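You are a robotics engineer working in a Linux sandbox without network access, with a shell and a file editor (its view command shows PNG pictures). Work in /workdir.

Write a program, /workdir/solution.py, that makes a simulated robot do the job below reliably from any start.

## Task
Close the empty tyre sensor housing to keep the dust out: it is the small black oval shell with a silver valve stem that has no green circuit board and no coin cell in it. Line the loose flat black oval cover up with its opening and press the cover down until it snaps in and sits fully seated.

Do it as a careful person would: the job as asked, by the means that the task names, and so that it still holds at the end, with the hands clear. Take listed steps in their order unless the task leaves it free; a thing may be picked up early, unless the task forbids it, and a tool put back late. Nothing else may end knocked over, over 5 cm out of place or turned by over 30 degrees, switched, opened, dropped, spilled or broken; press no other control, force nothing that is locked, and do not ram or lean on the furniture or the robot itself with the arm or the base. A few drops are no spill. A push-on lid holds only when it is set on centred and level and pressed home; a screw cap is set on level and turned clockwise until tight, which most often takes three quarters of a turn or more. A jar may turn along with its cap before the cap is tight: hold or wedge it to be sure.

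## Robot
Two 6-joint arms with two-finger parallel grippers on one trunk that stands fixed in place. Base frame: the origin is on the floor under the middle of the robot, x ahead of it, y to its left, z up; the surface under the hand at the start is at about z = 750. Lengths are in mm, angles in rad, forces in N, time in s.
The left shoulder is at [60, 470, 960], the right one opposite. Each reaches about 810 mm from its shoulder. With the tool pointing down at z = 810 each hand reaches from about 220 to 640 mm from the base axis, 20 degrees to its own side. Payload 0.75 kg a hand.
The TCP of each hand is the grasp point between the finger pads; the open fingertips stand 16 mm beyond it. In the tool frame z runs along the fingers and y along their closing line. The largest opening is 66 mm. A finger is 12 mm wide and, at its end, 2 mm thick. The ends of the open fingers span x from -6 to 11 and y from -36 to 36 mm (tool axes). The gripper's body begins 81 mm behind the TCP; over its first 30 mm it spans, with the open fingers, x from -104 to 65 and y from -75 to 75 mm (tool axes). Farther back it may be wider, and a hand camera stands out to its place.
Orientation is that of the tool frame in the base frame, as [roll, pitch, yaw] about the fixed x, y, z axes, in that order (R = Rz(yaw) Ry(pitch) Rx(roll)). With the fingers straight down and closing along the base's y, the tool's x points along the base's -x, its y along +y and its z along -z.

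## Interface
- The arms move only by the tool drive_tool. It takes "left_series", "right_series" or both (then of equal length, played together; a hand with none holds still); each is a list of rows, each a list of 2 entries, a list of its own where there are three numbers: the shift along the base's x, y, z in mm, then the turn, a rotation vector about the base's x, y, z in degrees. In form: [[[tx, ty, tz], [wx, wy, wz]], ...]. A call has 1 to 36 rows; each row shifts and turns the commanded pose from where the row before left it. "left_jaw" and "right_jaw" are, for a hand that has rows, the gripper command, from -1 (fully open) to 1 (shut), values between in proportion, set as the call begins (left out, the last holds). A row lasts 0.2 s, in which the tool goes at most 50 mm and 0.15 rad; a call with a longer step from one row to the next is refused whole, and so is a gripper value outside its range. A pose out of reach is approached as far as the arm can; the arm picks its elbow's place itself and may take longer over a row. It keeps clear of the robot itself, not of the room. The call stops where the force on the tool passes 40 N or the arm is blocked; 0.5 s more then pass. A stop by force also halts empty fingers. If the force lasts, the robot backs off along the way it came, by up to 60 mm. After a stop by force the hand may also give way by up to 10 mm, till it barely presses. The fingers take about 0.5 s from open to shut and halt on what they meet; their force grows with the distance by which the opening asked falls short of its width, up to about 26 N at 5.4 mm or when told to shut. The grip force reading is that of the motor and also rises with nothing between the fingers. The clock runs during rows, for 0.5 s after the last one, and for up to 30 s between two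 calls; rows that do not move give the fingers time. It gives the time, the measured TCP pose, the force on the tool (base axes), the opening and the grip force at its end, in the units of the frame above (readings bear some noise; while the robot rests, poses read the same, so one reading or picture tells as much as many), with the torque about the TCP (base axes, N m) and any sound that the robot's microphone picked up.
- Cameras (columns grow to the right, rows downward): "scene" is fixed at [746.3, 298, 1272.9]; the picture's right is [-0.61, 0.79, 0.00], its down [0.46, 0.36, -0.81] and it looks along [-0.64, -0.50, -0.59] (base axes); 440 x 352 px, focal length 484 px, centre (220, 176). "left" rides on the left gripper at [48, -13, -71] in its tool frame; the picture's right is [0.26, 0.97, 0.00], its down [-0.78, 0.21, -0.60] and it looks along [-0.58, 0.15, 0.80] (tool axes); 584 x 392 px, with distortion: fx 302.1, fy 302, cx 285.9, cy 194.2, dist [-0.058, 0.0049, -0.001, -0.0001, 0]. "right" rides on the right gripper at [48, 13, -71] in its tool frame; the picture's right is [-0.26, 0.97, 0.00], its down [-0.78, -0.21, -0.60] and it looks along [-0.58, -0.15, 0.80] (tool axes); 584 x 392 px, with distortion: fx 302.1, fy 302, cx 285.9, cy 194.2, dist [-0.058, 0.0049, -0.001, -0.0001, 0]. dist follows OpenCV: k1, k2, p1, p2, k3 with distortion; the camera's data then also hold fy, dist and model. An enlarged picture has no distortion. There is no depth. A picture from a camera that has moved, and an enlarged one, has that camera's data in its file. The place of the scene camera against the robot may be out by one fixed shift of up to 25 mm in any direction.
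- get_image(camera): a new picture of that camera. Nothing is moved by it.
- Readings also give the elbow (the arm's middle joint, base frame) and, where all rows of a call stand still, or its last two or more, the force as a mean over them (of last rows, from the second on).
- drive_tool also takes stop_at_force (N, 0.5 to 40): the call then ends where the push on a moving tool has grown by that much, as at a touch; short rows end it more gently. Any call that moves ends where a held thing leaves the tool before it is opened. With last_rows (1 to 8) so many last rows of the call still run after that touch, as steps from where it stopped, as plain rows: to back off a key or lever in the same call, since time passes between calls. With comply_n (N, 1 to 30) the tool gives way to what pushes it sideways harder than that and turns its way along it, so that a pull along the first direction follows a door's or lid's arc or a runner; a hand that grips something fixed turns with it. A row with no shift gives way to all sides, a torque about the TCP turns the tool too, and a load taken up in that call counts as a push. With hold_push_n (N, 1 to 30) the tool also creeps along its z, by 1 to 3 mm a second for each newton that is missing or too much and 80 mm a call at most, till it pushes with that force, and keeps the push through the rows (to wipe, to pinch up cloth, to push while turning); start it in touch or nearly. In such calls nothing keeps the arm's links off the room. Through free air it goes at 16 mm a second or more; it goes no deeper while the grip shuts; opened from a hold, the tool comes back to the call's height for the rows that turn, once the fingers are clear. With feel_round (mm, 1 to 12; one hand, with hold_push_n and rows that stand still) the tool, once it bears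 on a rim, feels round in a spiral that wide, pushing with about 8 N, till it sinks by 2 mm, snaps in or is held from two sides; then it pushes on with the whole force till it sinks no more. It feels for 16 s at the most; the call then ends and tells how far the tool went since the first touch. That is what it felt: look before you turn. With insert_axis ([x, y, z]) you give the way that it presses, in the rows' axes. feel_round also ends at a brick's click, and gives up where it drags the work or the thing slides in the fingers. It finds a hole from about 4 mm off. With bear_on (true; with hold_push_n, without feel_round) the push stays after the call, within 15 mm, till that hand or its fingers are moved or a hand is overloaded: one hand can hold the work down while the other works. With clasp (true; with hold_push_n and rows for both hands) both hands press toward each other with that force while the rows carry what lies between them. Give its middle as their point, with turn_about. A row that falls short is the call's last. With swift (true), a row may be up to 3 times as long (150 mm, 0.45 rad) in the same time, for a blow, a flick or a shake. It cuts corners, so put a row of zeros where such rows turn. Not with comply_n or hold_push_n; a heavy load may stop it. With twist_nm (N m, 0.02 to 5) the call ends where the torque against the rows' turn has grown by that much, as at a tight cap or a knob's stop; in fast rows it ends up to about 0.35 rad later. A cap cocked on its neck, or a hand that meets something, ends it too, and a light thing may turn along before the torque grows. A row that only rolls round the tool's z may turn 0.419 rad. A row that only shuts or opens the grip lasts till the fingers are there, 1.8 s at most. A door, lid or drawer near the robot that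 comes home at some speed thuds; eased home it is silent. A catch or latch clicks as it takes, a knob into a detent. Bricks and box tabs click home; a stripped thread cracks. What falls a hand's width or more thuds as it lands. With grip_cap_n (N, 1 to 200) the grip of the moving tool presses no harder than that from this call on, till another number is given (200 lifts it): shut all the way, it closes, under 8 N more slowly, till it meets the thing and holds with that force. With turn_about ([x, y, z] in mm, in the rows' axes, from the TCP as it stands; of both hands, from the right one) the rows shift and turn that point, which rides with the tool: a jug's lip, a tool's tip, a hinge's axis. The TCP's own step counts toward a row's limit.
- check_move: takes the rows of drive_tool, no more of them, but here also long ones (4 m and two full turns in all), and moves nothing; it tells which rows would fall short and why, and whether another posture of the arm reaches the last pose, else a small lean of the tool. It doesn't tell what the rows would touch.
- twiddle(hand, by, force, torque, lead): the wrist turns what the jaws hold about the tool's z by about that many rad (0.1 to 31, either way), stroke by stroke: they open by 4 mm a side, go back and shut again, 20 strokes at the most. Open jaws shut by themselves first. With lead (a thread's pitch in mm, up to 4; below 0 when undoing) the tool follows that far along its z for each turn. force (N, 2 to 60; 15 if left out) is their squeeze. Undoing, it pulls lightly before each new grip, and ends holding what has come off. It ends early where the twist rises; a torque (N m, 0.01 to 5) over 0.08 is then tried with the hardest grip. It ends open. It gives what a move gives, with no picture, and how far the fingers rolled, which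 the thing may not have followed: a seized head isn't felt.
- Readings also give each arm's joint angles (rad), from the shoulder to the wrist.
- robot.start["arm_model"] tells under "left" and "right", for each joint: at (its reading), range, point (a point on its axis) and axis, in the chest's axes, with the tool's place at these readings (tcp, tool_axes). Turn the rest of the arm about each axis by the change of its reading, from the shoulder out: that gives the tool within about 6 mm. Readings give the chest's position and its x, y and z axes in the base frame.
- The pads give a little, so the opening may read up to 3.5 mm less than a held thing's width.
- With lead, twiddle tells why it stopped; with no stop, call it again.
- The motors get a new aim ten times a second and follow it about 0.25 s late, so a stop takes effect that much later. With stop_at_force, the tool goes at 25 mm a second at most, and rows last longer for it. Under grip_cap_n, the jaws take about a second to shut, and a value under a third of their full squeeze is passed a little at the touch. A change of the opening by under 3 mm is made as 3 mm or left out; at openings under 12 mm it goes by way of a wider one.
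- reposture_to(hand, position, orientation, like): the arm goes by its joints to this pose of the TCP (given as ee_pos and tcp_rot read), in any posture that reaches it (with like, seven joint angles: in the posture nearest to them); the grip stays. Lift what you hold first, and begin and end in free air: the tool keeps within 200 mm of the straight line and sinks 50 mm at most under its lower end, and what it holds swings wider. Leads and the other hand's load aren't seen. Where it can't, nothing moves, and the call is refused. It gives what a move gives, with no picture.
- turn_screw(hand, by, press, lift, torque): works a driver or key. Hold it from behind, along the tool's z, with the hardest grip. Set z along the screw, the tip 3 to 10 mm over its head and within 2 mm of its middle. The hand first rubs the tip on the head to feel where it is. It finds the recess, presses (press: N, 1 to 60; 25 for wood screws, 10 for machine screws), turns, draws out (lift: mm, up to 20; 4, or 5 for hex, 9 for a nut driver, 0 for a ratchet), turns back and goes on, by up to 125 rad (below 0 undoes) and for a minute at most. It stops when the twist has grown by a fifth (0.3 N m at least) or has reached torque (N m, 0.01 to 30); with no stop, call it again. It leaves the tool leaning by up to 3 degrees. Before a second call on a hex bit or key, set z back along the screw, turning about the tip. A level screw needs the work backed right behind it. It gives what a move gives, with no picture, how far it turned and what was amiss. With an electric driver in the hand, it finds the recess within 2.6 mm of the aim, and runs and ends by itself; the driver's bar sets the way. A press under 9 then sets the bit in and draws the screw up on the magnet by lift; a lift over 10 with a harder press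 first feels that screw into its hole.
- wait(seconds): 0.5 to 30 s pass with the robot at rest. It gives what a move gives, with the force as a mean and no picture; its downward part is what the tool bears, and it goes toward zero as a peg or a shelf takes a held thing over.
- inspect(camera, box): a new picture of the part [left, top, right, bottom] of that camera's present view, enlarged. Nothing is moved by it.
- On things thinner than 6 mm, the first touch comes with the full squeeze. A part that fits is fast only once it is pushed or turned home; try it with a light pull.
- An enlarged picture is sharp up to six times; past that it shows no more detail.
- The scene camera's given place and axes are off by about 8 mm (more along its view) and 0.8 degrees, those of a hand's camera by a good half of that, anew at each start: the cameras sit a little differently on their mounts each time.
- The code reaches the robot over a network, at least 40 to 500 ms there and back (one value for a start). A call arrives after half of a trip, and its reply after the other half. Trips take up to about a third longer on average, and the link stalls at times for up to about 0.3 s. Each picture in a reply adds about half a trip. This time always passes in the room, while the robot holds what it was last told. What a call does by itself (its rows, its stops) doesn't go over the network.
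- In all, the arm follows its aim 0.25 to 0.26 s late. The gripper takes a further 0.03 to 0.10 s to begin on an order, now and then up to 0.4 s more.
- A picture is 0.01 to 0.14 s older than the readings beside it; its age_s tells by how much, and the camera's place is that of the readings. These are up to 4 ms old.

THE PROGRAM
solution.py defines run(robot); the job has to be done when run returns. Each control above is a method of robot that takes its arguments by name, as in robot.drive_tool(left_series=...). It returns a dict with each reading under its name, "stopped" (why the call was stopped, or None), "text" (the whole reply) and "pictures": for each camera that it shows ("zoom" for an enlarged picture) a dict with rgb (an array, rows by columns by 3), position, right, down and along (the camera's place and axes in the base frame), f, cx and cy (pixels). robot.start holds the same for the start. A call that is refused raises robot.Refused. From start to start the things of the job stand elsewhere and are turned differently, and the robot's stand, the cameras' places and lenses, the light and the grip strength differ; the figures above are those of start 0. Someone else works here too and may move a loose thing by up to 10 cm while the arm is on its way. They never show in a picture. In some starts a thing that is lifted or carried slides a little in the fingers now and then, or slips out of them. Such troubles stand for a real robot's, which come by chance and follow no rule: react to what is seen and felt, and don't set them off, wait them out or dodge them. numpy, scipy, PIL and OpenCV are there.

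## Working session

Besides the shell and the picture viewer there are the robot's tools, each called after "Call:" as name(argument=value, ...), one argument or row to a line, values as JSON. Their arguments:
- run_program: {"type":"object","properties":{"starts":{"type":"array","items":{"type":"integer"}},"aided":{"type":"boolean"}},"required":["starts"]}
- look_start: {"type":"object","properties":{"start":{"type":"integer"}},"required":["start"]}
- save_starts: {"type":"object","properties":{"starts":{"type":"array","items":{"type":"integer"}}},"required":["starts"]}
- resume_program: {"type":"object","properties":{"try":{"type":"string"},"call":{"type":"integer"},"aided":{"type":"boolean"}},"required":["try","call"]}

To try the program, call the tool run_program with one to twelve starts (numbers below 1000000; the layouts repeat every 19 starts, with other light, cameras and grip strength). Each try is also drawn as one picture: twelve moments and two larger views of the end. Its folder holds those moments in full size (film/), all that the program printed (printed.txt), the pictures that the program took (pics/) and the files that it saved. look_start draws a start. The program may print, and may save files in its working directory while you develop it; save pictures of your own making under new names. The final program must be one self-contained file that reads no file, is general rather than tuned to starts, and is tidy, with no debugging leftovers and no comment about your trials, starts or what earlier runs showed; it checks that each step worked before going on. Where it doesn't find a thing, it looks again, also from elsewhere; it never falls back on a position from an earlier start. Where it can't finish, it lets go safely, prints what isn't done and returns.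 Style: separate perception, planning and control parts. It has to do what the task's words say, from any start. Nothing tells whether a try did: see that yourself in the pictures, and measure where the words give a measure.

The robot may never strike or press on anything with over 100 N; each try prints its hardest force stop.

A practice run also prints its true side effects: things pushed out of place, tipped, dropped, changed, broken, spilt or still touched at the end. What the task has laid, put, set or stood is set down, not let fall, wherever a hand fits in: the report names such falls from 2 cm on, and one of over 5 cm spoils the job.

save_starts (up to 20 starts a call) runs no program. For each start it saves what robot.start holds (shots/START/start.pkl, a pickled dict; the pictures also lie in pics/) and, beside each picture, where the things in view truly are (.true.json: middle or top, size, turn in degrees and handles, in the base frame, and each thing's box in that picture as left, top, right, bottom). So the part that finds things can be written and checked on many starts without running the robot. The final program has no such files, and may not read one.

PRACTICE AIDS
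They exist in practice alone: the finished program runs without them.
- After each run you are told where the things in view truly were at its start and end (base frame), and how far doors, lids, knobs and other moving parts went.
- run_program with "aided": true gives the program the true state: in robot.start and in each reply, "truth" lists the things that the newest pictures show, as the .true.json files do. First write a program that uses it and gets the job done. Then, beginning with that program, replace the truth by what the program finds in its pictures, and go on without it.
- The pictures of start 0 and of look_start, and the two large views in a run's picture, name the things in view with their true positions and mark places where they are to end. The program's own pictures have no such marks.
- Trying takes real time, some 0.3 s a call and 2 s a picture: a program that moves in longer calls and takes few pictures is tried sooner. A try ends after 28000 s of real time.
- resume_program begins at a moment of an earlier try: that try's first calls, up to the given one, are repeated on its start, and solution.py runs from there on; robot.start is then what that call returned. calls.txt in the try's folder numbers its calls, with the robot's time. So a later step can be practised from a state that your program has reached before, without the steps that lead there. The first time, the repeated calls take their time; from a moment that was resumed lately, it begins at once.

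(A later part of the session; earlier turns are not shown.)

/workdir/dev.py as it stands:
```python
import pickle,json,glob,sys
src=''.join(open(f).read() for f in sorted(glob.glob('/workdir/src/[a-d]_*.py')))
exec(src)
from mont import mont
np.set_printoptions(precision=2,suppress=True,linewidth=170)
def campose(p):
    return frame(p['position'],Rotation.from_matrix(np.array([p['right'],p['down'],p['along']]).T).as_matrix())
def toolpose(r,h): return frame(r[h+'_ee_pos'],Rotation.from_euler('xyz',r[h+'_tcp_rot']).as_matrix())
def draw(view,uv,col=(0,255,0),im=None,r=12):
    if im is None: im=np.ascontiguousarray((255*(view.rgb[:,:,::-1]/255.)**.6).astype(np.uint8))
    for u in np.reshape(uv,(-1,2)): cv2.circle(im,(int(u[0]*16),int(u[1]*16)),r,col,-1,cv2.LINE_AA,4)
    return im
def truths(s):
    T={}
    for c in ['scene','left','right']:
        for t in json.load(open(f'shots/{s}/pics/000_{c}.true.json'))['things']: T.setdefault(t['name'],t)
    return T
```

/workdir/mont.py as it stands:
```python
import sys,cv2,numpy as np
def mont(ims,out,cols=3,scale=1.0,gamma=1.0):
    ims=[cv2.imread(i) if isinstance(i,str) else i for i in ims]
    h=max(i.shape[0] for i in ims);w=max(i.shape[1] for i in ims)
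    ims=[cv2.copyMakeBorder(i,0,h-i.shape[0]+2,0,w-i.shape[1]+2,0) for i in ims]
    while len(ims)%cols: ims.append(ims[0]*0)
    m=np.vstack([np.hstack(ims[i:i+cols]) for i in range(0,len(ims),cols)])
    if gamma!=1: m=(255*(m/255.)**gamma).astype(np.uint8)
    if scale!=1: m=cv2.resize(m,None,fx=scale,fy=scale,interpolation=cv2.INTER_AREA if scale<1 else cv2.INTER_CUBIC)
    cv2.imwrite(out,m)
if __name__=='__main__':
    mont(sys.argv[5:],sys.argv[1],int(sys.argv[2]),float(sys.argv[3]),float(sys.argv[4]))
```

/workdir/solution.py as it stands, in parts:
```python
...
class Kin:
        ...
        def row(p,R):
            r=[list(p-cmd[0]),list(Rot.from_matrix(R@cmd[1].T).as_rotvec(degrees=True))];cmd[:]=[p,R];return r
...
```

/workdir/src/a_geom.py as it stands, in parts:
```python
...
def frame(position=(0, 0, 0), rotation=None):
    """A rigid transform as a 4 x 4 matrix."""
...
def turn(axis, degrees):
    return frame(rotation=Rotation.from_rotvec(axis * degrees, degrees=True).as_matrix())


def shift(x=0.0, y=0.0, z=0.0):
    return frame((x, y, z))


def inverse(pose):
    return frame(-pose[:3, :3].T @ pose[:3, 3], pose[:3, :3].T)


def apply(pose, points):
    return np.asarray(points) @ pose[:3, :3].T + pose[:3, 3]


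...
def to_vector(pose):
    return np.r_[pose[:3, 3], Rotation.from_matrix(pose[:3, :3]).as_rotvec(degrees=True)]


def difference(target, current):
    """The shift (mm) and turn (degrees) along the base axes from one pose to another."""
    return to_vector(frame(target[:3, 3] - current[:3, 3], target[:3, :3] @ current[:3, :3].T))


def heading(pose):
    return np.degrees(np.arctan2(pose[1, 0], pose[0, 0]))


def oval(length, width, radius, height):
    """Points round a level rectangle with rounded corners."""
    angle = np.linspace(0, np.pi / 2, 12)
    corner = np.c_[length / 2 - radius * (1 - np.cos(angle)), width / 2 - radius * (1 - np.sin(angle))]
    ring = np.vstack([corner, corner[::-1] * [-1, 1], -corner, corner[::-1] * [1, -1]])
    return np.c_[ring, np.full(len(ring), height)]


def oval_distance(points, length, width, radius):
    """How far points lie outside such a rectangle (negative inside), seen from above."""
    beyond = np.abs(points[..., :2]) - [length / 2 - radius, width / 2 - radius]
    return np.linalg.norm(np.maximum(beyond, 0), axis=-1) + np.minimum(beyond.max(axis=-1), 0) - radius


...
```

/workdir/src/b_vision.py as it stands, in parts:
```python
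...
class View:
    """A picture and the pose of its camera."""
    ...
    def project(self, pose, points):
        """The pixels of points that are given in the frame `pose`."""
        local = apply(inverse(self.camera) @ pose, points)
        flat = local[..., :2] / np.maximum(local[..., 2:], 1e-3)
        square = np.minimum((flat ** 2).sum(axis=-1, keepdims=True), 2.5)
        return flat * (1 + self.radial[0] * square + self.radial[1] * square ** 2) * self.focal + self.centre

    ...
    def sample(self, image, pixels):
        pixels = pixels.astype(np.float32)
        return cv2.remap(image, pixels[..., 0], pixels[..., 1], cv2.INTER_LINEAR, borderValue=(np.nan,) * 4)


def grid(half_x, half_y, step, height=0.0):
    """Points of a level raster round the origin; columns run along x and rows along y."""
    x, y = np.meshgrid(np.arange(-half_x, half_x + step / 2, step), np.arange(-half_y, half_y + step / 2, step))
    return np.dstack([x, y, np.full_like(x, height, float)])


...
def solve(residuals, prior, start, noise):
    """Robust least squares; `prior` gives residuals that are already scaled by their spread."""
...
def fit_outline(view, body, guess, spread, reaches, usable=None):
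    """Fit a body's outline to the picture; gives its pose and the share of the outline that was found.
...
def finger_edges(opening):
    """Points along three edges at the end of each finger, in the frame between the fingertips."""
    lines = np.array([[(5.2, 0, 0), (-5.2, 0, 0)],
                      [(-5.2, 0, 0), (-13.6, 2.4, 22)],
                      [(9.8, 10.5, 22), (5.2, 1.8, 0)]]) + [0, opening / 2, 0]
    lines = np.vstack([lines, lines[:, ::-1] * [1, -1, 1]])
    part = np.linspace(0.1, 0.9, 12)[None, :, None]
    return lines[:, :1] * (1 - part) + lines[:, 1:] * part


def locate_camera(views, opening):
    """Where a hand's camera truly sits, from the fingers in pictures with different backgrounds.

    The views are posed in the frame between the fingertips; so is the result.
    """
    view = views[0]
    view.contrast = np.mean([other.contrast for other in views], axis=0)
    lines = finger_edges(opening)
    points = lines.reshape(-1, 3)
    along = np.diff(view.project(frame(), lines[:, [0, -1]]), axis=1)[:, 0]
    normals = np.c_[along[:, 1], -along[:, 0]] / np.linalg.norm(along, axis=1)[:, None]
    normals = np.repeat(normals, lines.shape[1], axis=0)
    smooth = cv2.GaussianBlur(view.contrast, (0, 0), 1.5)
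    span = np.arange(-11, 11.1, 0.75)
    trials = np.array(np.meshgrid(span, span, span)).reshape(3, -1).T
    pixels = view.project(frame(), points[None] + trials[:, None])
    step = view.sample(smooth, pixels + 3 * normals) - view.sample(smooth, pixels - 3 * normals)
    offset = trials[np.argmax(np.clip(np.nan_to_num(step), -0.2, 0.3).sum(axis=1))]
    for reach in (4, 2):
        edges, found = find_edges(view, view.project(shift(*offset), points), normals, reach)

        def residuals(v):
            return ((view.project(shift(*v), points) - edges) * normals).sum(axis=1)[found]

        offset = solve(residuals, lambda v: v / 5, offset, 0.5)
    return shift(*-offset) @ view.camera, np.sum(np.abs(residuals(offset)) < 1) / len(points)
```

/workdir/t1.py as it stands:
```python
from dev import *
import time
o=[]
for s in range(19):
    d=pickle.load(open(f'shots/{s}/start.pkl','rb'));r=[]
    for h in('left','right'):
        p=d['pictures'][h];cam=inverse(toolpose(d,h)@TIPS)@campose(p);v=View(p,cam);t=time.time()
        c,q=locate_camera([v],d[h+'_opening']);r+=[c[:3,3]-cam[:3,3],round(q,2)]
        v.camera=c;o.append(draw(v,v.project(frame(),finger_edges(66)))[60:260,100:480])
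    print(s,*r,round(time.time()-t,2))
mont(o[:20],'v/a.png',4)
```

View /workdir/v/a.png

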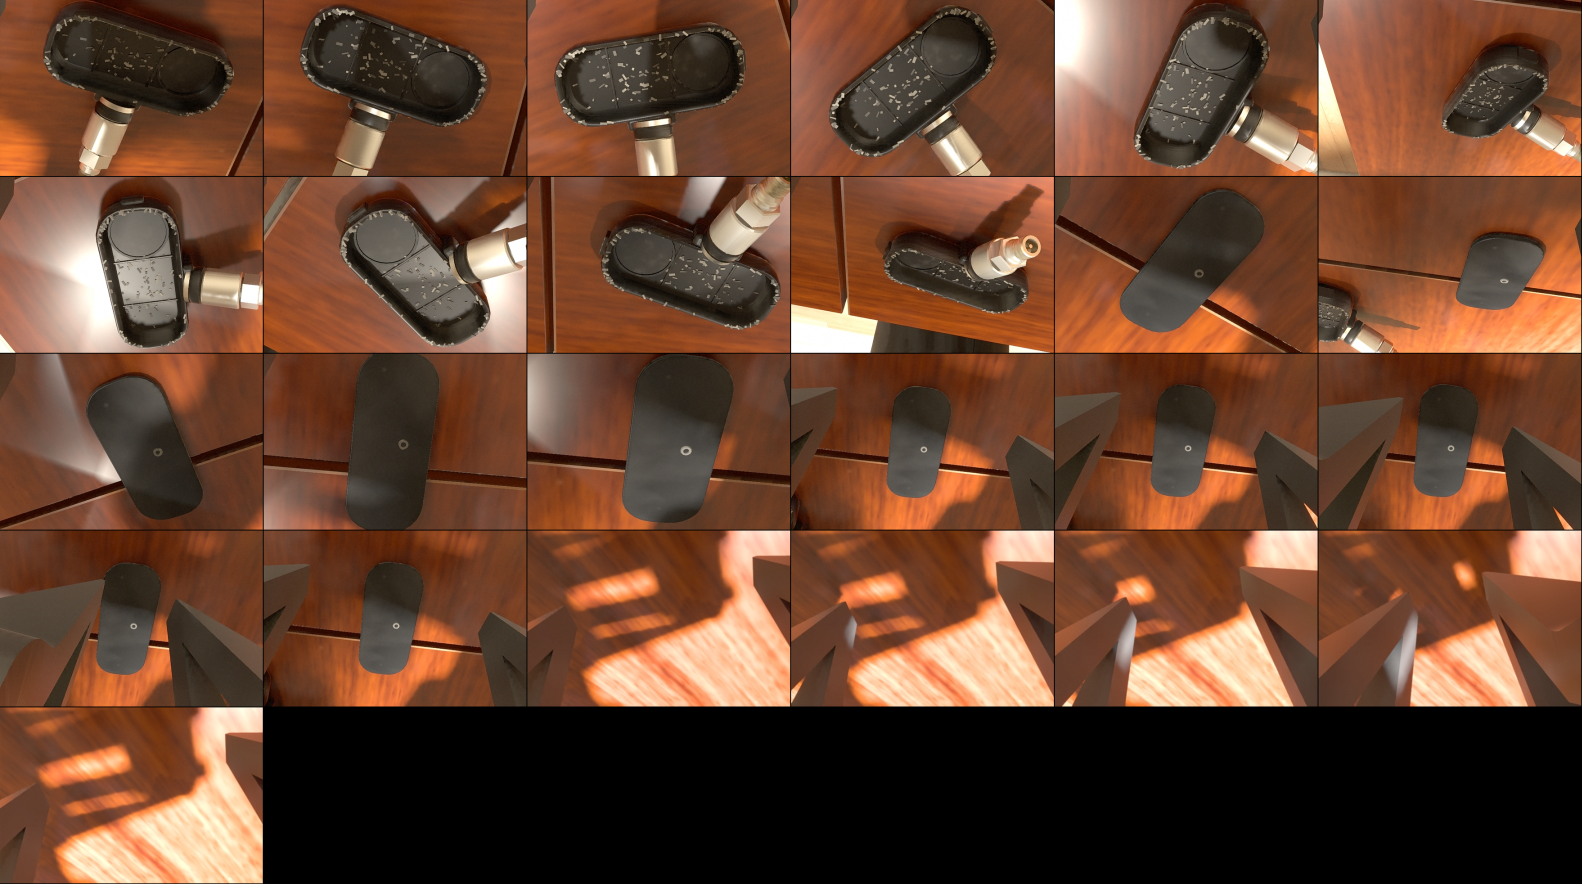

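```bash
cd /workdir; python3 - <<'E'
import re
s=open('src/b_vision.py').read()
s=s.replace("""    lines = np.array([[(5.2, 0, 0), (-5.2, 0, 0)],
                      [(-5.2, 0, 0), (-13.6, 2.4, 22)],
                      [(9.8, 10.5, 22), (5.2, 1.8, 0)]]) + [0, opening / 2, 0]""","""    lines = np.array([[(5.2, -0.2, 0), (-5.9, -0.2, 0)],
                      [(-5.9, -0.2, 0), (-13.7, 2.1, 22)],
                      [(8.7, 9.4, 22), (4.6, -1.1, 0)]]) + [0, opening / 2, 0]""")
s=s.replace("span = np.arange(-11, 11.1, 0.75)","span = np.arange(-14, 14.1, 1.0)")
s+='''

def finger_mask(view, tips, opening):
    """The pixels that the fingers hide, with a small margin."""
    section = np.array([(5.6, -0.6, -0.4), (-6.3, -0.6, -0.4), (5.6, 2.4, -0.4), (-6.3, 2.4, -0.4),
                        (14, -0.6, 50), (-25, -0.6, 50), (14, 26, 50), (-25, 26, 50)]) + [0, opening / 2, 0]
    mask = np.zeros(view.rgb.shape[:2], np.uint8)
    for side in (1, -1):
        pixels = view.project(tips, section * [1, side, 1])
        cv2.fillConvexPoly(mask, cv2.convexHull(np.round(pixels).astype(np.int32)), 1)
    return mask > 0


def search_oval(view, plane, outline, reach, angles, step=1.0):
    """How much every place and turn on a plane looks like a black oval on the table.

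    Gives the raster of places, the best score at each and the angle that goes with it.
    """
    half = np.ceil((outline[0] / 2 + 6) / step) * step
    places = grid(reach[0] + half, reach[1] + half, step)
    top = np.nan_to_num(view.sample(view.table, view.project(plane, places)), nan=0.5) - 0.5
    scores = []
    for angle in angles:
        distance = oval_distance(apply(turn(Z, -angle), grid(half, half, step)), *outline)
        inside = (distance < 0) * np.where(distance > -5, 3.0, 1.0)
        outside = 1.0 * ((distance > 0) & (distance < 5))
        kernel = outside / outside.sum() - inside / inside.sum()
        scores.append(cv2.matchTemplate(top, kernel.astype(np.float32), cv2.TM_CCORR))
    border = int(half / step)
    return places[border:-border, border:-border], np.max(scores, axis=0), np.array(angles)[np.argmax(scores, axis=0)]
'''
open('src/b_vision.py','w').write(s)
E
cat > src/c_arm.py <<'E'


# ---------------------------------------------------------------- control

JOINTS = [0, 1, 3, 4, 5, 6]
STILL = [[0.0, 0.0, 0.0], [0.0, 0.0, 0.0]]


class Linkage:
    """The kinematics of one arm."""

    def __init__(self, start, side):
        model = start["arm_model"][side]
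        chest = frame(start["chest position"], np.array(start["chest axes"]).T)
        self.rest = np.array(model["at"])[JOINTS]
        self.limits = np.array(model["range"])[JOINTS]
        self.points = apply(chest, np.array(model["point"])[JOINTS])
        self.axes = np.array(model["axis"])[JOINTS] @ chest[:3, :3].T
        self.axes /= np.linalg.norm(self.axes, axis=1, keepdims=True)
        rotation = Rotation.from_matrix(chest[:3, :3] @ np.array(model["tool_axes"]).T).as_matrix()
        self.tool = frame(apply(chest, model["tcp"]), rotation)

    def forward(self, joints):
        """The tool's pose, and how it shifts (mm) and turns (degrees) for each rad of each joint."""
        pose, axes, points = frame(), [], []
        for axis, point, angle in zip(self.axes, self.points, joints - self.rest):
            axes.append(pose[:3, :3] @ axis)
            points.append(apply(pose, point))
            rotation = cv2.Rodrigues(axis * angle)[0]
            pose = pose @ frame(point - rotation @ point, rotation)
        pose = pose @ self.tool
        return pose, np.vstack([np.cross(axes, pose[:3, 3] - np.array(points)).T, np.degrees(axes).T])

    def joints_for(self, pose, joints):
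        """The joint angles near `joints` that come closest to a pose."""
        weights = np.array([1, 1, 1, 3.5, 3.5, 3.5])
        for _ in range(40):
            reached, jacobian = self.forward(joints)
            error, jacobian = difference(pose, reached) * weights, jacobian * weights[:, None]
            if np.abs(error).max() < 1e-3:
                break
            step = np.linalg.solve(jacobian.T @ jacobian + 4 * np.eye(6), jacobian.T @ error)
            joints = joints + step * min(1.0, 0.4 / np.abs(step).max())
        return joints


class Arm:
    """Moves one hand to poses of the frame between its fingertips, in spite of sag and friction."""

    FRICTION = np.array([2, 17, 7, 2, 3, 2]) * 1e-3
    SAG = np.array([0, -24, -8, 0, 0, 0]) * 1e-3

    def __init__(self, robot, side):
        self.robot, self.side = robot, side
        self.linkage = Linkage(robot.start, side)
        self.skew = frame()
        self.bias = self.SAG.copy()
        self.read(robot.start)
        self.command = None

    def read(self, reply):
        self.reply = reply
        rotation = Rotation.from_euler("xyz", reply[self.side + "_tcp_rot"]).as_matrix()
        self.tool = frame(reply[self.side + "_ee_pos"], rotation)
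        self.opening = reply[self.side + "_opening"]
        self.joints = self.linkage.joints_for(self.tool, np.array(reply[self.side + "_joint angles"])[JOINTS])

    @property
    def tips(self):
        """The pose of the fingertips; `skew` is how far the hand is truly turned from its reading."""
        read = self.tool @ TIPS
        return frame(read[:3, 3], self.skew[:3, :3] @ read[:3, :3])

    def tool_for(self, tips):
        return frame(tips[:3, 3], self.skew[:3, :3].T @ tips[:3, :3]) @ inverse(TIPS)

    def anchor(self):
        """Make the commanded pose known again. Only in free air."""
        self.command = self.tool
        self.read(self.robot.reposture_to(hand=self.side, position=self.reply[self.side + "_ee_pos"],
                                          orientation=self.reply[self.side + "_tcp_rot"],
                                          like=self.reply[self.side + "_joint angles"]))

    def drive(self, rows, opening=None, **options):
        options[self.side + "_series"] = rows
        if opening is not None:
            options[self.side + "_jaw"] = float(np.clip(1 - 2 * opening / FULL_OPENING, -1, 1))
        self.read(self.robot.drive_tool(**options))
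        return self.reply

    def glide(self, command, pace=40.0, **options):
        """Take the commanded pose along a straight line, by at most `pace` mm a row."""
        step = difference(command, self.command)
        count = int(np.ceil(max(np.linalg.norm(step[:3]) / pace, np.linalg.norm(step[3:]) / 8, 1)))
        rows = [[list(step[:3] / count), list(step[3:] / count)]] * count + [STILL]
        self.command = command
        for first in range(0, len(rows), 36):
            self.drive(rows[first:first + 36], **options)

    def push_joints(self, change, **options):
        """Turn the joints by `change`, leading each through its friction, and learn from the outcome."""
        before = self.joints
        lead = self.FRICTION * np.clip(change / np.array([0.3, 0.3, 0.3, 1, 1, 1]) * 1e3, -1, 1)
        self.glide(self.linkage.forward(before + change + self.bias + lead)[0], **options)
        self.bias += np.clip(0.7 * (before + change - self.joints), -0.01, 0.01)

    def travel(self, tips, **options):
        """Go to within a few mm of a pose."""
        self.push_joints(self.linkage.joints_for(self.tool_for(tips), self.joints) - self.joints, **options)

    def nudge(self, tips):
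        """One small step toward a pose, which spares the sticky large joints where it can."""
        weights = np.array([10, 10, 4, 2.6, 2.6, 9])
        error = difference(tips, self.tips)
        jacobian = self.linkage.forward(self.joints)[1]
        jacobian[:3] += np.cross(np.radians(jacobian[3:]).T, self.tips[:3, 3] - self.tool[:3, 3]).T
        used = np.ones(6, bool)
        for joint, least in ((1, 1e-3), (2, 0.8e-3), (0, 0.3e-3), (0, 0)):
            slope = jacobian * weights[:, None] * used
            change = np.linalg.solve(slope.T @ slope + 1e4 * np.eye(6), slope.T @ (weights * error))
            used[joint] &= abs(change[joint]) >= least
        self.push_joints(0.8 * change)

    def settle(self, tips, sideways, height, degrees, tries=12):
        """Nudge until the pose is met within the given tolerances; tells whether it was."""
        for attempt in range(tries + 1):
            error = difference(tips, self.tips)
            if np.hypot(*error[:2]) < sideways and abs(error[2]) < height and np.abs(error[3:]).max() < degrees:
                return True
            if attempt < tries:
                self.nudge(tips)
        return False

    def grip(self, opening):
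        return self.drive([STILL] * 3, opening)

    def bear_down(self, force, rows):
        """Creep along the fingers until they press with `force`."""
        return self.drive([STILL] * rows, hold_push_n=force)

    def withdraw(self, height):
        """Rise from a touch and make the commanded pose known again."""
        self.glide(shift(z=height) @ self.command, pace=10)
        self.anchor()
E
cat > mk.sh <<'E'
#!/bin/bash
cat src/[a-d]_*.py xlib.py "$1" > solution.py
E
chmod +x mk.sh
cat > xlib.py <<'E'

import pickle
np.set_printoptions(precision=2,suppress=True,linewidth=170)
LOG=[]
def campose(p):
    return frame(p['position'],Rotation.from_matrix(np.array([p['right'],p['down'],p['along']]).T).as_matrix())
def tru(r,name):
    for t in r.get('truth',[]):
        if t['name']==name:return t
def pose_of(t,z): return shift(t['centre'][0],t['centre'][1],z)@turn(Z,t['yaw'])
def snap(arm,box=None,tag=''):
    if box is None: r=arm.robot.get_image(camera=arm.side);p=r['pictures'][arm.side]
    else: r=arm.robot.inspect(camera=arm.side,box=[int(b) for b in box]);p=r['pictures']['zoom']
    LOG.append(dict(tag=tag,pic=p,tips=arm.tips,tool=arm.tool,cam=arm.cam,opening=arm.opening,truth=r.get('truth'),side=arm.side))
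    v=View(p,arm.tips@arm.cam);v.table[finger_mask(v,arm.tips,arm.opening)]=np.nan;v.reply=r
    return v
def zoom(arm,pose,half=(42,24),tag=''):
    v=View(arm.robot.start['pictures'][arm.side] if 'pictures' in arm.robot.start and arm.side in arm.robot.start['pictures'] else WIDE,arm.tips@arm.cam)
    uv=v.project(pose,[[x*half[0],y*half[1],0] for x in(-1,1) for y in(-1,1)])
    lo,hi=np.clip(uv.min(0),0,v.size-30),np.clip(uv.max(0),30,v.size)
    return snap(arm,np.r_[lo,hi],tag)
WIDE=dict(rgb=np.zeros((392,584,3)),f=302.1,cx=285.9,cy=194.2,dist=[-.058,.0049])
def best(view,guess,outline,reach,angles):
    P,S,A=search_oval(view,guess,outline,(reach,reach),angles);i=np.unravel_index(S.argmax(),S.shape)
    return guess@shift(*P[i])@turn(Z,A[i]),S[i]
def level(pose): return shift(*pose[:3,3])@turn(Z,heading(pose))
def untilt(arm,obj):
    c=frame(rotation=(level(obj)@inverse(obj))[:3,:3]);rel=inverse(arm.tips)@obj;arm.skew=c@arm.skew;return arm.tips@rel
def dump(): pickle.dump(LOG,open('log.pkl','wb'))
E
cat > x1.py <<'E'

def see_cover(arm,guess,reach,tag='cover'):
    v=zoom(arm,guess,(40+reach,20+reach),tag);g,s=best(v,guess,COVER,reach,np.arange(-12,13,3))
    c,q=fit_outline(v,COVER_BODY,g,np.array([3,3,8,3,3,3]),(3,1.5,.7,.5),usable=lambda P:True|(P[:,0]>0))
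    print(tag,round(s,2),round(q,2),to_vector(inverse(arm.tips)@c),to_vector(c));return c
def see_housing(arm,guess,reach,tag='housing'):
    v=zoom(arm,guess,(40+reach,22+reach),tag);g,s=best(v,guess,RIM,reach,np.arange(-12,13,3))
    c,q=fit_outline(v,HOUSING_BODY,g,np.array([3,3,8,.5,.5,3]),(3,1.5,.7,.5),usable=lambda P:~((P[:,1]>0)&(np.abs(P[:,0]-2)<12)))
    LOG[-1]['fit']=c
    print(tag,round(s,2),round(q,2),to_vector(inverse(arm.tips)@c),to_vector(c));return c
def run(robot):
  try:
    a=Arm(robot,'left');p=robot.start['pictures']['left'];a.cam=inverse(a.tips)@campose(p);a.anchor()
    T=pose_of(tru(robot.start,'sensor cover'),752.6);t=tru(robot.start,'empty sensor housing');print(t)
    H=pose_of(t,761)@turn(Z,-2.6)@shift(0,-19)
    # the cover's +x is the camera's side
    C=level(T)@turn(Z,180)
    print(to_vector(C),to_vector(H))
    vs=[View(p,a.cam)]
    for z in (150,100):
        a.travel(C@shift(30,0,z));snap(a);vs.append(View(LOG[-1]['pic'],a.cam))
    cam,q=locate_camera(vs[::-1],66);print(cam[:3,3]-a.cam[:3,3],q);a.cam=cam
    C=see_cover(a,C,25);C=untilt(a,C)
    a.travel(C@shift(19,0,40),opening=46);C=untilt(a,see_cover(a,C,10))
    a.travel(C@shift(19,0,14));C=untilt(a,see_cover(a,C,6))
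    print(a.settle(C@shift(19,0,5),.7,1.5,.7));C=see_cover(a,C,3)
    a.bear_down(3,8);print(a.reply['left_mean force'],to_vector(inverse(C)@a.tips))
    a.grip(0);print(a.opening,to_vector(inverse(C)@a.tips));G=inverse(a.tips)@C
    a.withdraw(40)
    v=zoom(a,a.tips@G,tag='held');c,q=fit_outline(v,COVER_BODY,a.tips@G,np.array([2,2,1,2,2,3]),(2,1,.5),usable=lambda P:(P[:,0]<-5)|(P[:,0]>26))
    G=inverse(a.tips)@c;print('held',q,to_vector(G))
    if abs(heading(inverse(a.tips)@H))>90:H=H@turn(Z,180);print('flipped')
    a.travel(shift(z=30)@a.tips)
    a.travel(H@shift(-50,0,45)@inverse(G));snap(a,tag='wide')
  finally: dump()
E
./mk.sh x1.py; python3 t1.py | head -8
```

```text
0 [-7.22 -0.64 -9.17] 0.79 [ 4.55 -1.91  1.44] 0.58 0.21
1 [ 1.98 -1.35  2.15] 0.69 [ 0.89  1.12 -5.54] 0.51 0.21
2 [-0.59 -2.    7.11] 0.69 [ 2.06  0.04 -0.6 ] 0.4 0.17
3 [-2.81 -5.9  -6.58] 0.58 [ 7.86 -3.06  4.92] 0.56 0.2
4 [2.21 1.72 5.33] 0.71 [-1.51  0.77 -7.79] 0.71 0.21
5 [ 1.35 -0.92 -3.01] 0.64 [ 0.95 -6.38  2.71] 0.15 0.21
6 [ 1.4   0.85 -0.85] 0.67 [ 1.62 -0.29 -1.99] 0.49 0.19
7 [ 7.74 -2.01  7.7 ] 0.49 [-2.49 -3.82 -1.85] 0.35 0.2
```

Call:
run_program(
  starts=[10],
  aided=true,
)

```text
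start 10: the program ran to its end; ended at 22 s after 21 calls; force stops 0; side effects: cover is still touched; picture: runs/009_start10/film.png
truly, at the start (base frame, mm): empty sensor housing middle [334.0, 29.0, 763.0], turned -104.0 degrees; valve nut middle [345.0, 23.0, 764.0], turned to 0.0 degrees (shut 0.0, open 720.0); sensor cover middle [400.0, 100.0, 751.0], turned -90.0 degrees; spares box lid middle [620.0, 176.0, 898.0], turned to -0.0 degrees (shut 0.0, open 150.0); nail brush middle [490.0, 430.0, 767.0], turned -115.0 degrees; spares box middle [622.0, 184.0, 825.0], turned -21.0 degrees; thread spool middle [629.0, 203.0, 774.0], turned -90.0 degrees; old coin cell middle [600.0, -156.0, 753.0], turned -77.0 degrees; zip bag flap middle [626.0, -56.0, 752.0], turned to -0.0 degrees (shut 0.0, open 120.0); sensor board middle [606.0, -181.0, 753.0], turned -77.0 degrees; zip bag middle [637.0, -70.0, 753.0], turned -90.0 degrees; new coin cell middle [649.0, -85.0, 753.0], turned 28.0 degrees; sponge middle [565.0, 570.0, 766.0]; zip bag flap middle [666.0, -157.0, 752.0], turned to -0.0 degrees (shut 0.0, open 120.0); old coin cell middle [696.0, -13.0, 755.0], turned -83.0 degrees; new coin cell middle [684.0, -137.0, 755.0], turned -66.0 degrees
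truly, at the end (base frame, mm): empty sensor housing middle [334.0, 29.0, 763.0], turned -104.0 degrees; sensor cover middle [332.0, 35.0, 792.0], turned -103.0 degrees; valve nut middle [345.0, 23.0, 764.0], turned to 0.0 degrees (shut 0.0, open 720.0); spares box middle [622.0, 184.0, 825.0], turned -21.0 degrees; spares box lid middle [620.0, 176.0, 898.0], turned to -0.0 degrees (shut 0.0, open 150.0); sensor board middle [606.0, -181.0, 753.0], turned -77.0 degrees; old coin cell middle [696.0, -13.0, 755.0], turned -83.0 degrees; open tyre sensor middle [716.0, -24.0, 763.0], turned -83.0 degrees; zip bag flap middle [666.0, -157.0, 752.0], turned to -0.0 degrees (shut 0.0, open 120.0); new coin cell middle [684.0, -137.0, 755.0], turned -66.0 degrees; zip bag middle [699.0, -123.0, 755.0], turned -90.0 degrees; valve nut middle [730.0, -28.0, 765.0], turned to 0.0 degrees (shut 0.0, open 720.0); zip bag flap middle [710.0, -111.0, 755.0], turned to -0.0 degrees (shut 0.0, open 120.0); zip bag middle [675.0, -171.0, 753.0], turned -90.0 degrees; new coin cell middle [688.0, -184.0, 753.0], turned -132.0 degrees; solder coil middle [738.0, -89.0, 753.0], turned -90.0 degrees
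truly, parts that move: valve nut turns from 0 (shut) to 720 (open) degrees: 0 at the start, 0 to 0 on the way, 0 at the end; spares box lid turns from 0 (shut) to 150 (open) degrees: -0 at the start, -0 to -0 on the way, -0 at the end; zip bag flap turns from 0 (shut) to 120 (open) degrees: -0 at the start, -0 to -0 on the way, -0 at the end; zip bag flap turns from 0 (shut) to 120 (open) degrees: -0 at the start, -0 to -0 on the way, -0 at the end; valve nut turns from 0 (shut) to 720 (open) degrees: 0 at the start, 0 to 0 on the way, 0 at the end; zip bag flap turns from 0 (shut) to 120 (open) degrees: -0 at the start, -0 to -0 on the way, -0 at the end; valve nut turns from 0 (shut) to 720 (open) degrees: 0 at the start, 0 to 0 on the way, 0 at the end; zip bag flap turns from 0 (shut) to 120 (open) degrees: -0 at the start, -0 to -0 on the way, -0 at the end
{'name': 'empty sensor housing', 'centre': [334.0, 29.0, 763.0], 'size': [68.0, 69.0, 26.0], 'yaw': -104.0, 'tilt': 0, 'foot_top_z': [750.0, 776.0]}
[400.  100.  752.6   0.    0.   90. ] [ 315.79   34.43  761.     -0.     -0.   -106.6 ]
[-4.3   0.21 -6.16] 0.2638888888888889
cover 0.83 0.9 [ -39.33    0.62 -103.15    0.68    2.92    6.62] [400.01  89.23 751.81  -1.95   2.9   96.49]
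cover 0.72 0.77 [-16.    -1.15 -37.68   0.1    0.45   0.66] [400.23  96.61 750.4   -0.03   0.21  96.98]
cover 0.73 0.71 [-17.78  -0.91 -14.47   0.71  -0.38   0.58] [400.96  96.82 750.7    0.48   0.2   97.29]
True
cover 0.74 0.76 [-18.78   0.19  -5.85   0.22  -0.18   0.09] [401.19  97.03 750.6    0.15  -0.05  97.38]
[-12.42, 12.15, 8.31] [18.81 -0.52  1.31 -0.21 -0.06 -0.37]
27.1 [18.22 -0.61  1.4  -0.11  0.17 -0.15]
held 0.27184466019417475 [-21.55   0.29  -1.59   2.95  -3.11  -3.38]
flipped
```

```bash
cd /workdir; cat > sh.py <<'E'
from dev import *
import os
def load(run):
    return pickle.load(open(glob.glob(f'runs/{run}*/log.pkl')[0],'rb'))
def img(e,g=.65):
    im=np.ascontiguousarray((255*(e['pic']['rgb'][:,:,::-1]/255.)**g).astype(np.uint8))
    cv2.putText(im,e['tag'],(5,20),0,.6,(255,255,0),1);return im
if __name__=='__main__':
    L=load(sys.argv[1]);sl=eval('np.s_[%s]'%sys.argv[2]) if len(sys.argv)>2 else slice(None)
    o=[]
    for i,e in list(enumerate(L))[sl]:
        e['tag']=f'{i} '+e['tag'];im=img(e)
        if 'fit' in e and len(sys.argv)>5:
            v=View(e['pic'],e['tips']@e['cam']);draw(v,v.project(e['fit'],oval(*RIM,0)),im=im)
        o.append(im)
    mont(o,'v/a.png',int(sys.argv[3]) if len(sys.argv)>3 else 3,float(sys.argv[4]) if len(sys.argv)>4 else .85)
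E
python3 sh.py 009 : 3
```

```text
(no output)
```

View /workdir/v/a.png

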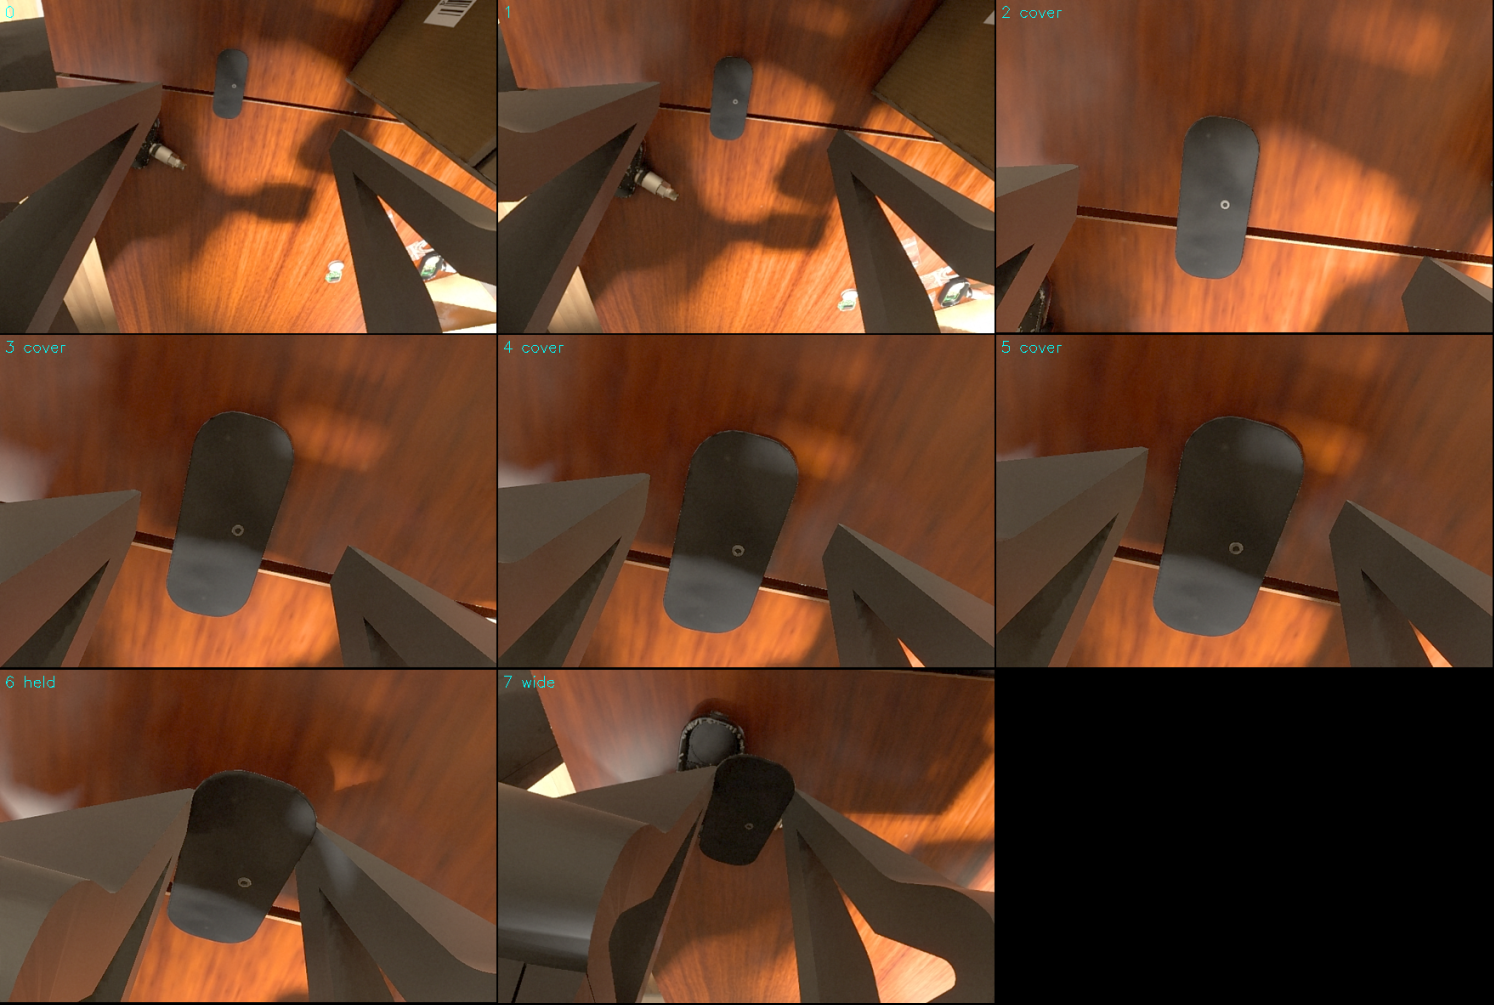

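```bash
cd /workdir; cat > t3.py <<'E'
from sh import *
L=load('009');d=pickle.load(open('shots/10/start.pkl','rb'))
sets=[[d['pictures']['left'],L[0]['pic'],L[1]['pic']]]
for s,h in((5,'right'),(7,'right'),(2,'right')): sets.append([pickle.load(open(f'shots/{s}/start.pkl','rb'))['pictures'][h]])
o=[]
def n(a,lo,hi): return cv2.cvtColor(np.clip((a-lo)/(hi-lo)*255,0,255).astype(np.uint8),cv2.COLOR_GRAY2BGR)[60:260,100:480]
for ps in sets:
    V=[View(p,frame()) for p in ps]
    lg=np.mean([np.log(v.rgb+8) for v in V],0)
    o+=[n(np.mean([v.contrast for v in V],0),.6,2.2),n(lg[...,0]-lg[...,2],0,1.6),n(lg[...,0]-lg[...,1],0,1),n(2*lg[...,0]-.5*lg[...,1]-lg[...,2],1.5,4.2)]
mont(o,'v/a.png',4)
E
python3 t3.py
```

```text
(no output)
```

View /workdir/v/a.png

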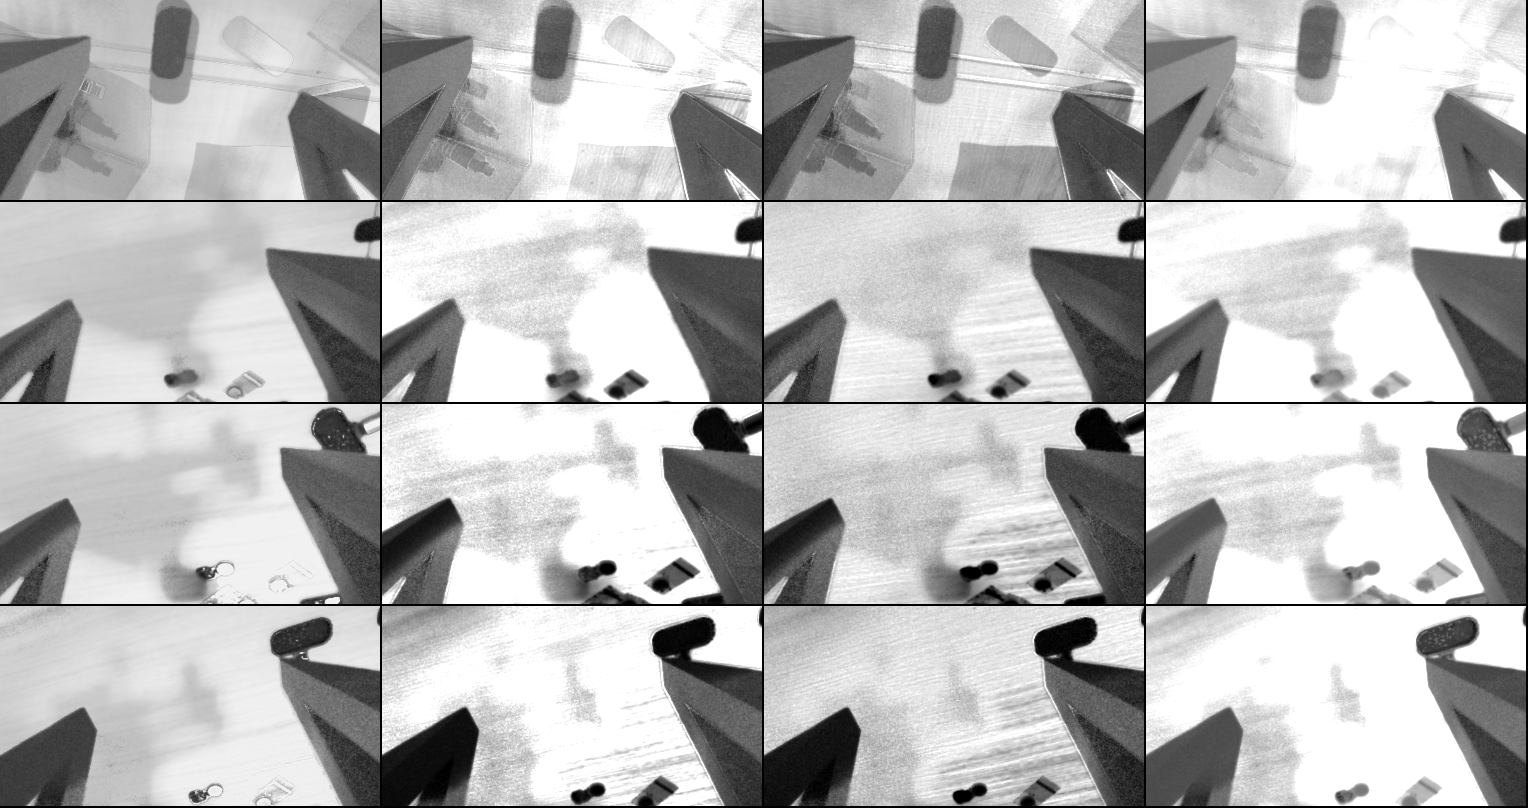

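```bash
cd /workdir; python3 - <<'E'
s=open('src/b_vision.py').read()
s=s.replace("view.contrast = np.mean([other.contrast for other in views], axis=0)","view.contrast = np.mean([np.log(other.rgb + 8) @ np.float32([1.3, -0.35, -0.65]) for other in views], axis=0)")
s=s.replace("for reach in (4, 2):","for reach in (5, 4, 3, 2.5):")
s=s.replace("np.clip(np.nan_to_num(step), -0.2, 0.3)","np.clip(np.nan_to_num(step), -0.2, 0.5)").replace("pixels + 3 * normals) - view.sample(smooth, pixels - 3 * normals)","pixels + 2 * normals) - view.sample(smooth, pixels - 2 * normals)")
open('src/b_vision.py','w').write(s)
E
python3 t1.py; cat > t4.py <<'E'
from sh import *
L=load('009');d=pickle.load(open('shots/10/start.pkl','rb'))
ps=[d['pictures']['left'],L[0]['pic'],L[1]['pic']];cam=L[0]['cam']
for k in ([0],[1],[2],[0,1,2]):
    c,q=locate_camera([View(ps[i],cam) for i in k],66);print(k,c[:3,3]-cam[:3,3],q)
E
python3 t4.py; tail -5 runs/009_start10/calls.txt | cut -c1-300
```

```text
0 [-7.22 -0.72 -8.9 ] 0.68 [ 4.58 -1.66  1.36] 0.6 0.2
1 [ 2.07 -1.43  2.59] 0.62 [ 0.94  1.21 -5.51] 0.69 0.2
2 [-0.49 -2.    7.64] 0.56 [ 2.68 -0.79  1.22] 0.64 0.22
3 [-2.88 -5.88 -6.47] 0.72 [ 7.11 -3.14  5.25] 0.54 0.27
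4 [2.26 1.78 5.77] 0.71 [-1.49  0.83 -7.7 ] 0.85 0.2
5 [ 1.32 -0.92 -2.56] 0.61 [-0.61 -4.81  0.47] 0.49 0.2
6 [ 1.47  0.77 -0.55] 0.56 [ 1.38 -0.32 -1.19] 0.43 0.19
7 [ 7.81 -2.01  8.58] 0.36 [-3.65 -2.1  -4.49] 0.51 0.18
8 [-0.26 -4.14  0.07] 0.61 [-0.49  0.73  3.9 ] 0.64 0.2
9 [ 7.34 -3.4  -1.63] 0.5 [5.84 0.44 5.31] 0.62 0.17
10 [-3.76  1.79 -2.98] 0.49 [-6.01  3.67 -4.36] 0.62 0.21
11 [-3.1  -7.01 -4.75] 0.56 [-1.29  9.15 -3.95] 0.53 0.19
12 [-6.53  0.76 -2.86] 0.58 [ 3.28  1.49 -1.  ] 0.49 0.2
13 [-0.75  4.35 -6.49] 0.65 [ 5.29 -8.33  0.87] 0.78 0.19
14 [-2.06 -2.96 -3.57] 0.67 [-11.42   1.91 -11.74] 0.65 0.2
15 [6.62 1.7  5.78] 0.49 [ 1.86  1.57 -1.27] 0.6 0.26
16 [-1.69 -0.12 -4.86] 0.61 [10.4  -5.65  6.51] 0.58 0.21
17 [-1.74  0.95  2.71] 0.75 [ 1.91 -3.95 -1.66] 0.54 0.29
18 [2.04 8.48 3.68] 0.72 [ 5.19 -1.23  3.3 ] 0.72 0.19
[0] [-3.76  1.79 -2.98] 0.4861111111111111
[1] [-4.28  0.37 -5.73] 0.3888888888888889
[2] [-2.98  1.82 -3.22] 0.6111111111111112
[0, 1, 2] [-4.68  0.09 -7.45] 0.2916666666666667
17 19.0 s reposture_to
18 19.3 s inspect
19 20.7 s drive_tool
20 22.0 s drive_tool
21 22.3 s get_image
```

```bash
cd /workdir; python3 - <<'E'
s=open('x1.py').read()
s=s.replace("    T=pose_of(","    b=Arm(robot,'right');b.anchor();b.travel(shift(230,-380,900)@turn(Z,180));a.read(b.reply)\n    T=pose_of(")
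s=s.replace("a.cam=cam\n","a.cam=shift(-3.6,1.8,-3)@a.cam\n")
s=s.replace("""    a.travel(H@shift(-50,0,45)@inverse(G));snap(a,tag='wide')
""","""    for d in ((-65,0,60),(-60,0,30),(-60,0,15),(0,0,50),(0,-25,30),(0,25,30)):
        a.travel(H@shift(*d)@inverse(G));print(a.reply['stopped'],difference(H@shift(*d)@inverse(G),a.tips));snap(a,tag='wide');zoom(a,H,(50,35),tag=str(d))
    a.travel(H@shift(-60,0,30)@inverse(G))
""")
open('x1.py','w').write(s)
E
./mk.sh x1.py
```

```text
(no output)
```

Call:
run_program(
  starts=[10],
  aided=true,
)

```text
start 10: the program ran to its end; ended at 38 s after 40 calls; force stops 0; side effects: cover is still touched; picture: runs/010_start10/film.png
truly, at the start (base frame, mm): empty sensor housing middle [334.0, 29.0, 763.0], turned -104.0 degrees; valve nut middle [345.0, 23.0, 764.0], turned to 0.0 degrees (shut 0.0, open 720.0); sensor cover middle [400.0, 100.0, 751.0], turned -90.0 degrees; spares box lid middle [620.0, 176.0, 898.0], turned to -0.0 degrees (shut 0.0, open 150.0); nail brush middle [490.0, 430.0, 767.0], turned -115.0 degrees; spares box middle [622.0, 184.0, 825.0], turned -21.0 degrees; thread spool middle [629.0, 203.0, 774.0], turned -90.0 degrees; old coin cell middle [600.0, -156.0, 753.0], turned -77.0 degrees; zip bag flap middle [626.0, -56.0, 752.0], turned to -0.0 degrees (shut 0.0, open 120.0); sensor board middle [606.0, -181.0, 753.0], turned -77.0 degrees; zip bag middle [637.0, -70.0, 753.0], turned -90.0 degrees; new coin cell middle [649.0, -85.0, 753.0], turned 28.0 degrees; sponge middle [565.0, 570.0, 766.0]; zip bag flap middle [666.0, -157.0, 752.0], turned to -0.0 degrees (shut 0.0, open 120.0); old coin cell middle [696.0, -13.0, 755.0], turned -83.0 degrees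; new coin cell middle [684.0, -137.0, 755.0], turned -66.0 degrees
truly, at the end (base frame, mm): empty sensor housing middle [334.0, 29.0, 763.0], turned -104.0 degrees; sensor cover middle [302.0, -20.0, 790.0], turned -114.0 degrees; valve nut middle [345.0, 23.0, 764.0], turned to 0.0 degrees (shut 0.0, open 720.0); old coin cell middle [600.0, -156.0, 753.0], turned -77.0 degrees; sensor board middle [606.0, -181.0, 753.0], turned -77.0 degrees; bare sensor board middle [522.0, -547.0, 753.0], turned -95.0 degrees; zip bag flap middle [666.0, -157.0, 752.0], turned to -0.0 degrees (shut 0.0, open 120.0); new coin cell middle [684.0, -137.0, 755.0], turned -66.0 degrees; zip bag middle [699.0, -123.0, 755.0], turned -90.0 degrees; zip bag middle [675.0, -171.0, 753.0], turned -90.0 degrees; zip bag flap middle [710.0, -111.0, 755.0], turned to -0.0 degrees (shut 0.0, open 120.0); new coin cell middle [688.0, -184.0, 753.0], turned -132.0 degrees; solder coil middle [738.0, -89.0, 753.0], turned -90.0 degrees; cell tester middle [600.0, -585.0, 764.0], turned -90.0 degrees
truly, parts that move: valve nut turns from 0 (shut) to 720 (open) degrees: 0 at the start, 0 to 0 on the way, 0 at the end; spares box lid turns from 0 (shut) to 150 (open) degrees: -0 at the start, -0 to -0 on the way, -0 at the end; zip bag flap turns from 0 (shut) to 120 (open) degrees: -0 at the start, -0 to -0 on the way, -0 at the end; zip bag flap turns from 0 (shut) to 120 (open) degrees: -0 at the start, -0 to -0 on the way, -0 at the end; valve nut turns from 0 (shut) to 720 (open) degrees: 0 at the start, 0 to 0 on the way, 0 at the end; zip bag flap turns from 0 (shut) to 120 (open) degrees: -0 at the start, -0 to -0 on the way, -0 at the end; valve nut turns from 0 (shut) to 720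 (open) degrees: 0 at the start, 0 to 0 on the way, 0 at the end; zip bag flap turns from 0 (shut) to 120 (open) degrees: -0 at the start, -0 to -0 on the way, -0 at the end
{'name': 'empty sensor housing', 'centre': [334.0, 29.0, 763.0], 'size': [68.0, 69.0, 26.0], 'yaw': -104.0, 'tilt': 0, 'foot_top_z': [750.0, 776.0]}
[400.  100.  752.6   0.    0.   90. ] [ 315.79   34.43  761.     -0.     -0.   -106.6 ]
[ -5.79  -1.23 -11.63] 0.3611111111111111
cover 0.78 0.9 [-38.95   3.94 -98.03   1.36   2.7    6.77] [398.22  90.06 755.44  -1.38   2.96  96.58]
cover 0.73 0.78 [-16.2    0.1  -39.46  -0.56   0.06   0.4 ] [398.87  96.62 753.94  -0.49  -0.19  96.99]
cover 0.73 0.68 [-17.89  -1.95 -14.31   0.21   0.05   0.5 ] [399.23  97.21 753.92   0.37   0.4   97.22]
True
cover 0.73 0.71 [-19.11  -0.16  -5.37   0.02   0.27  -0.12] [399.44  97.61 753.9   -0.09  -0.18  97.34]
[-12.43, 11.6, 7.7] [17.76 -1.36 -1.95 -0.06 -0.22 -0.23]
27.1 [15.63 -1.63 -2.   -0.19  0.42  0.05]
held 0.7549019607843137 [-17.53  -0.17   1.8   -0.03   0.73   0.03]
flipped
None [-0.03  0.13 -1.55  0.2   0.19 -0.17]
None [-0.55  1.02 -1.65  0.19 -0.06  0.06]
None [-0.83  1.4  -1.05  0.12 -0.1  -0.06]
None [ 0.54 -0.67  3.7  -0.46 -0.23 -0.06]
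None [-0.15 -1.   -2.65  0.29  0.27  0.06]
None [-1.07 -0.16  1.42 -0.21  0.   -0.17]
```

```bash
cd /workdir; python3 sh.py 010 7: 4 .66
```

```text
(no output)
```

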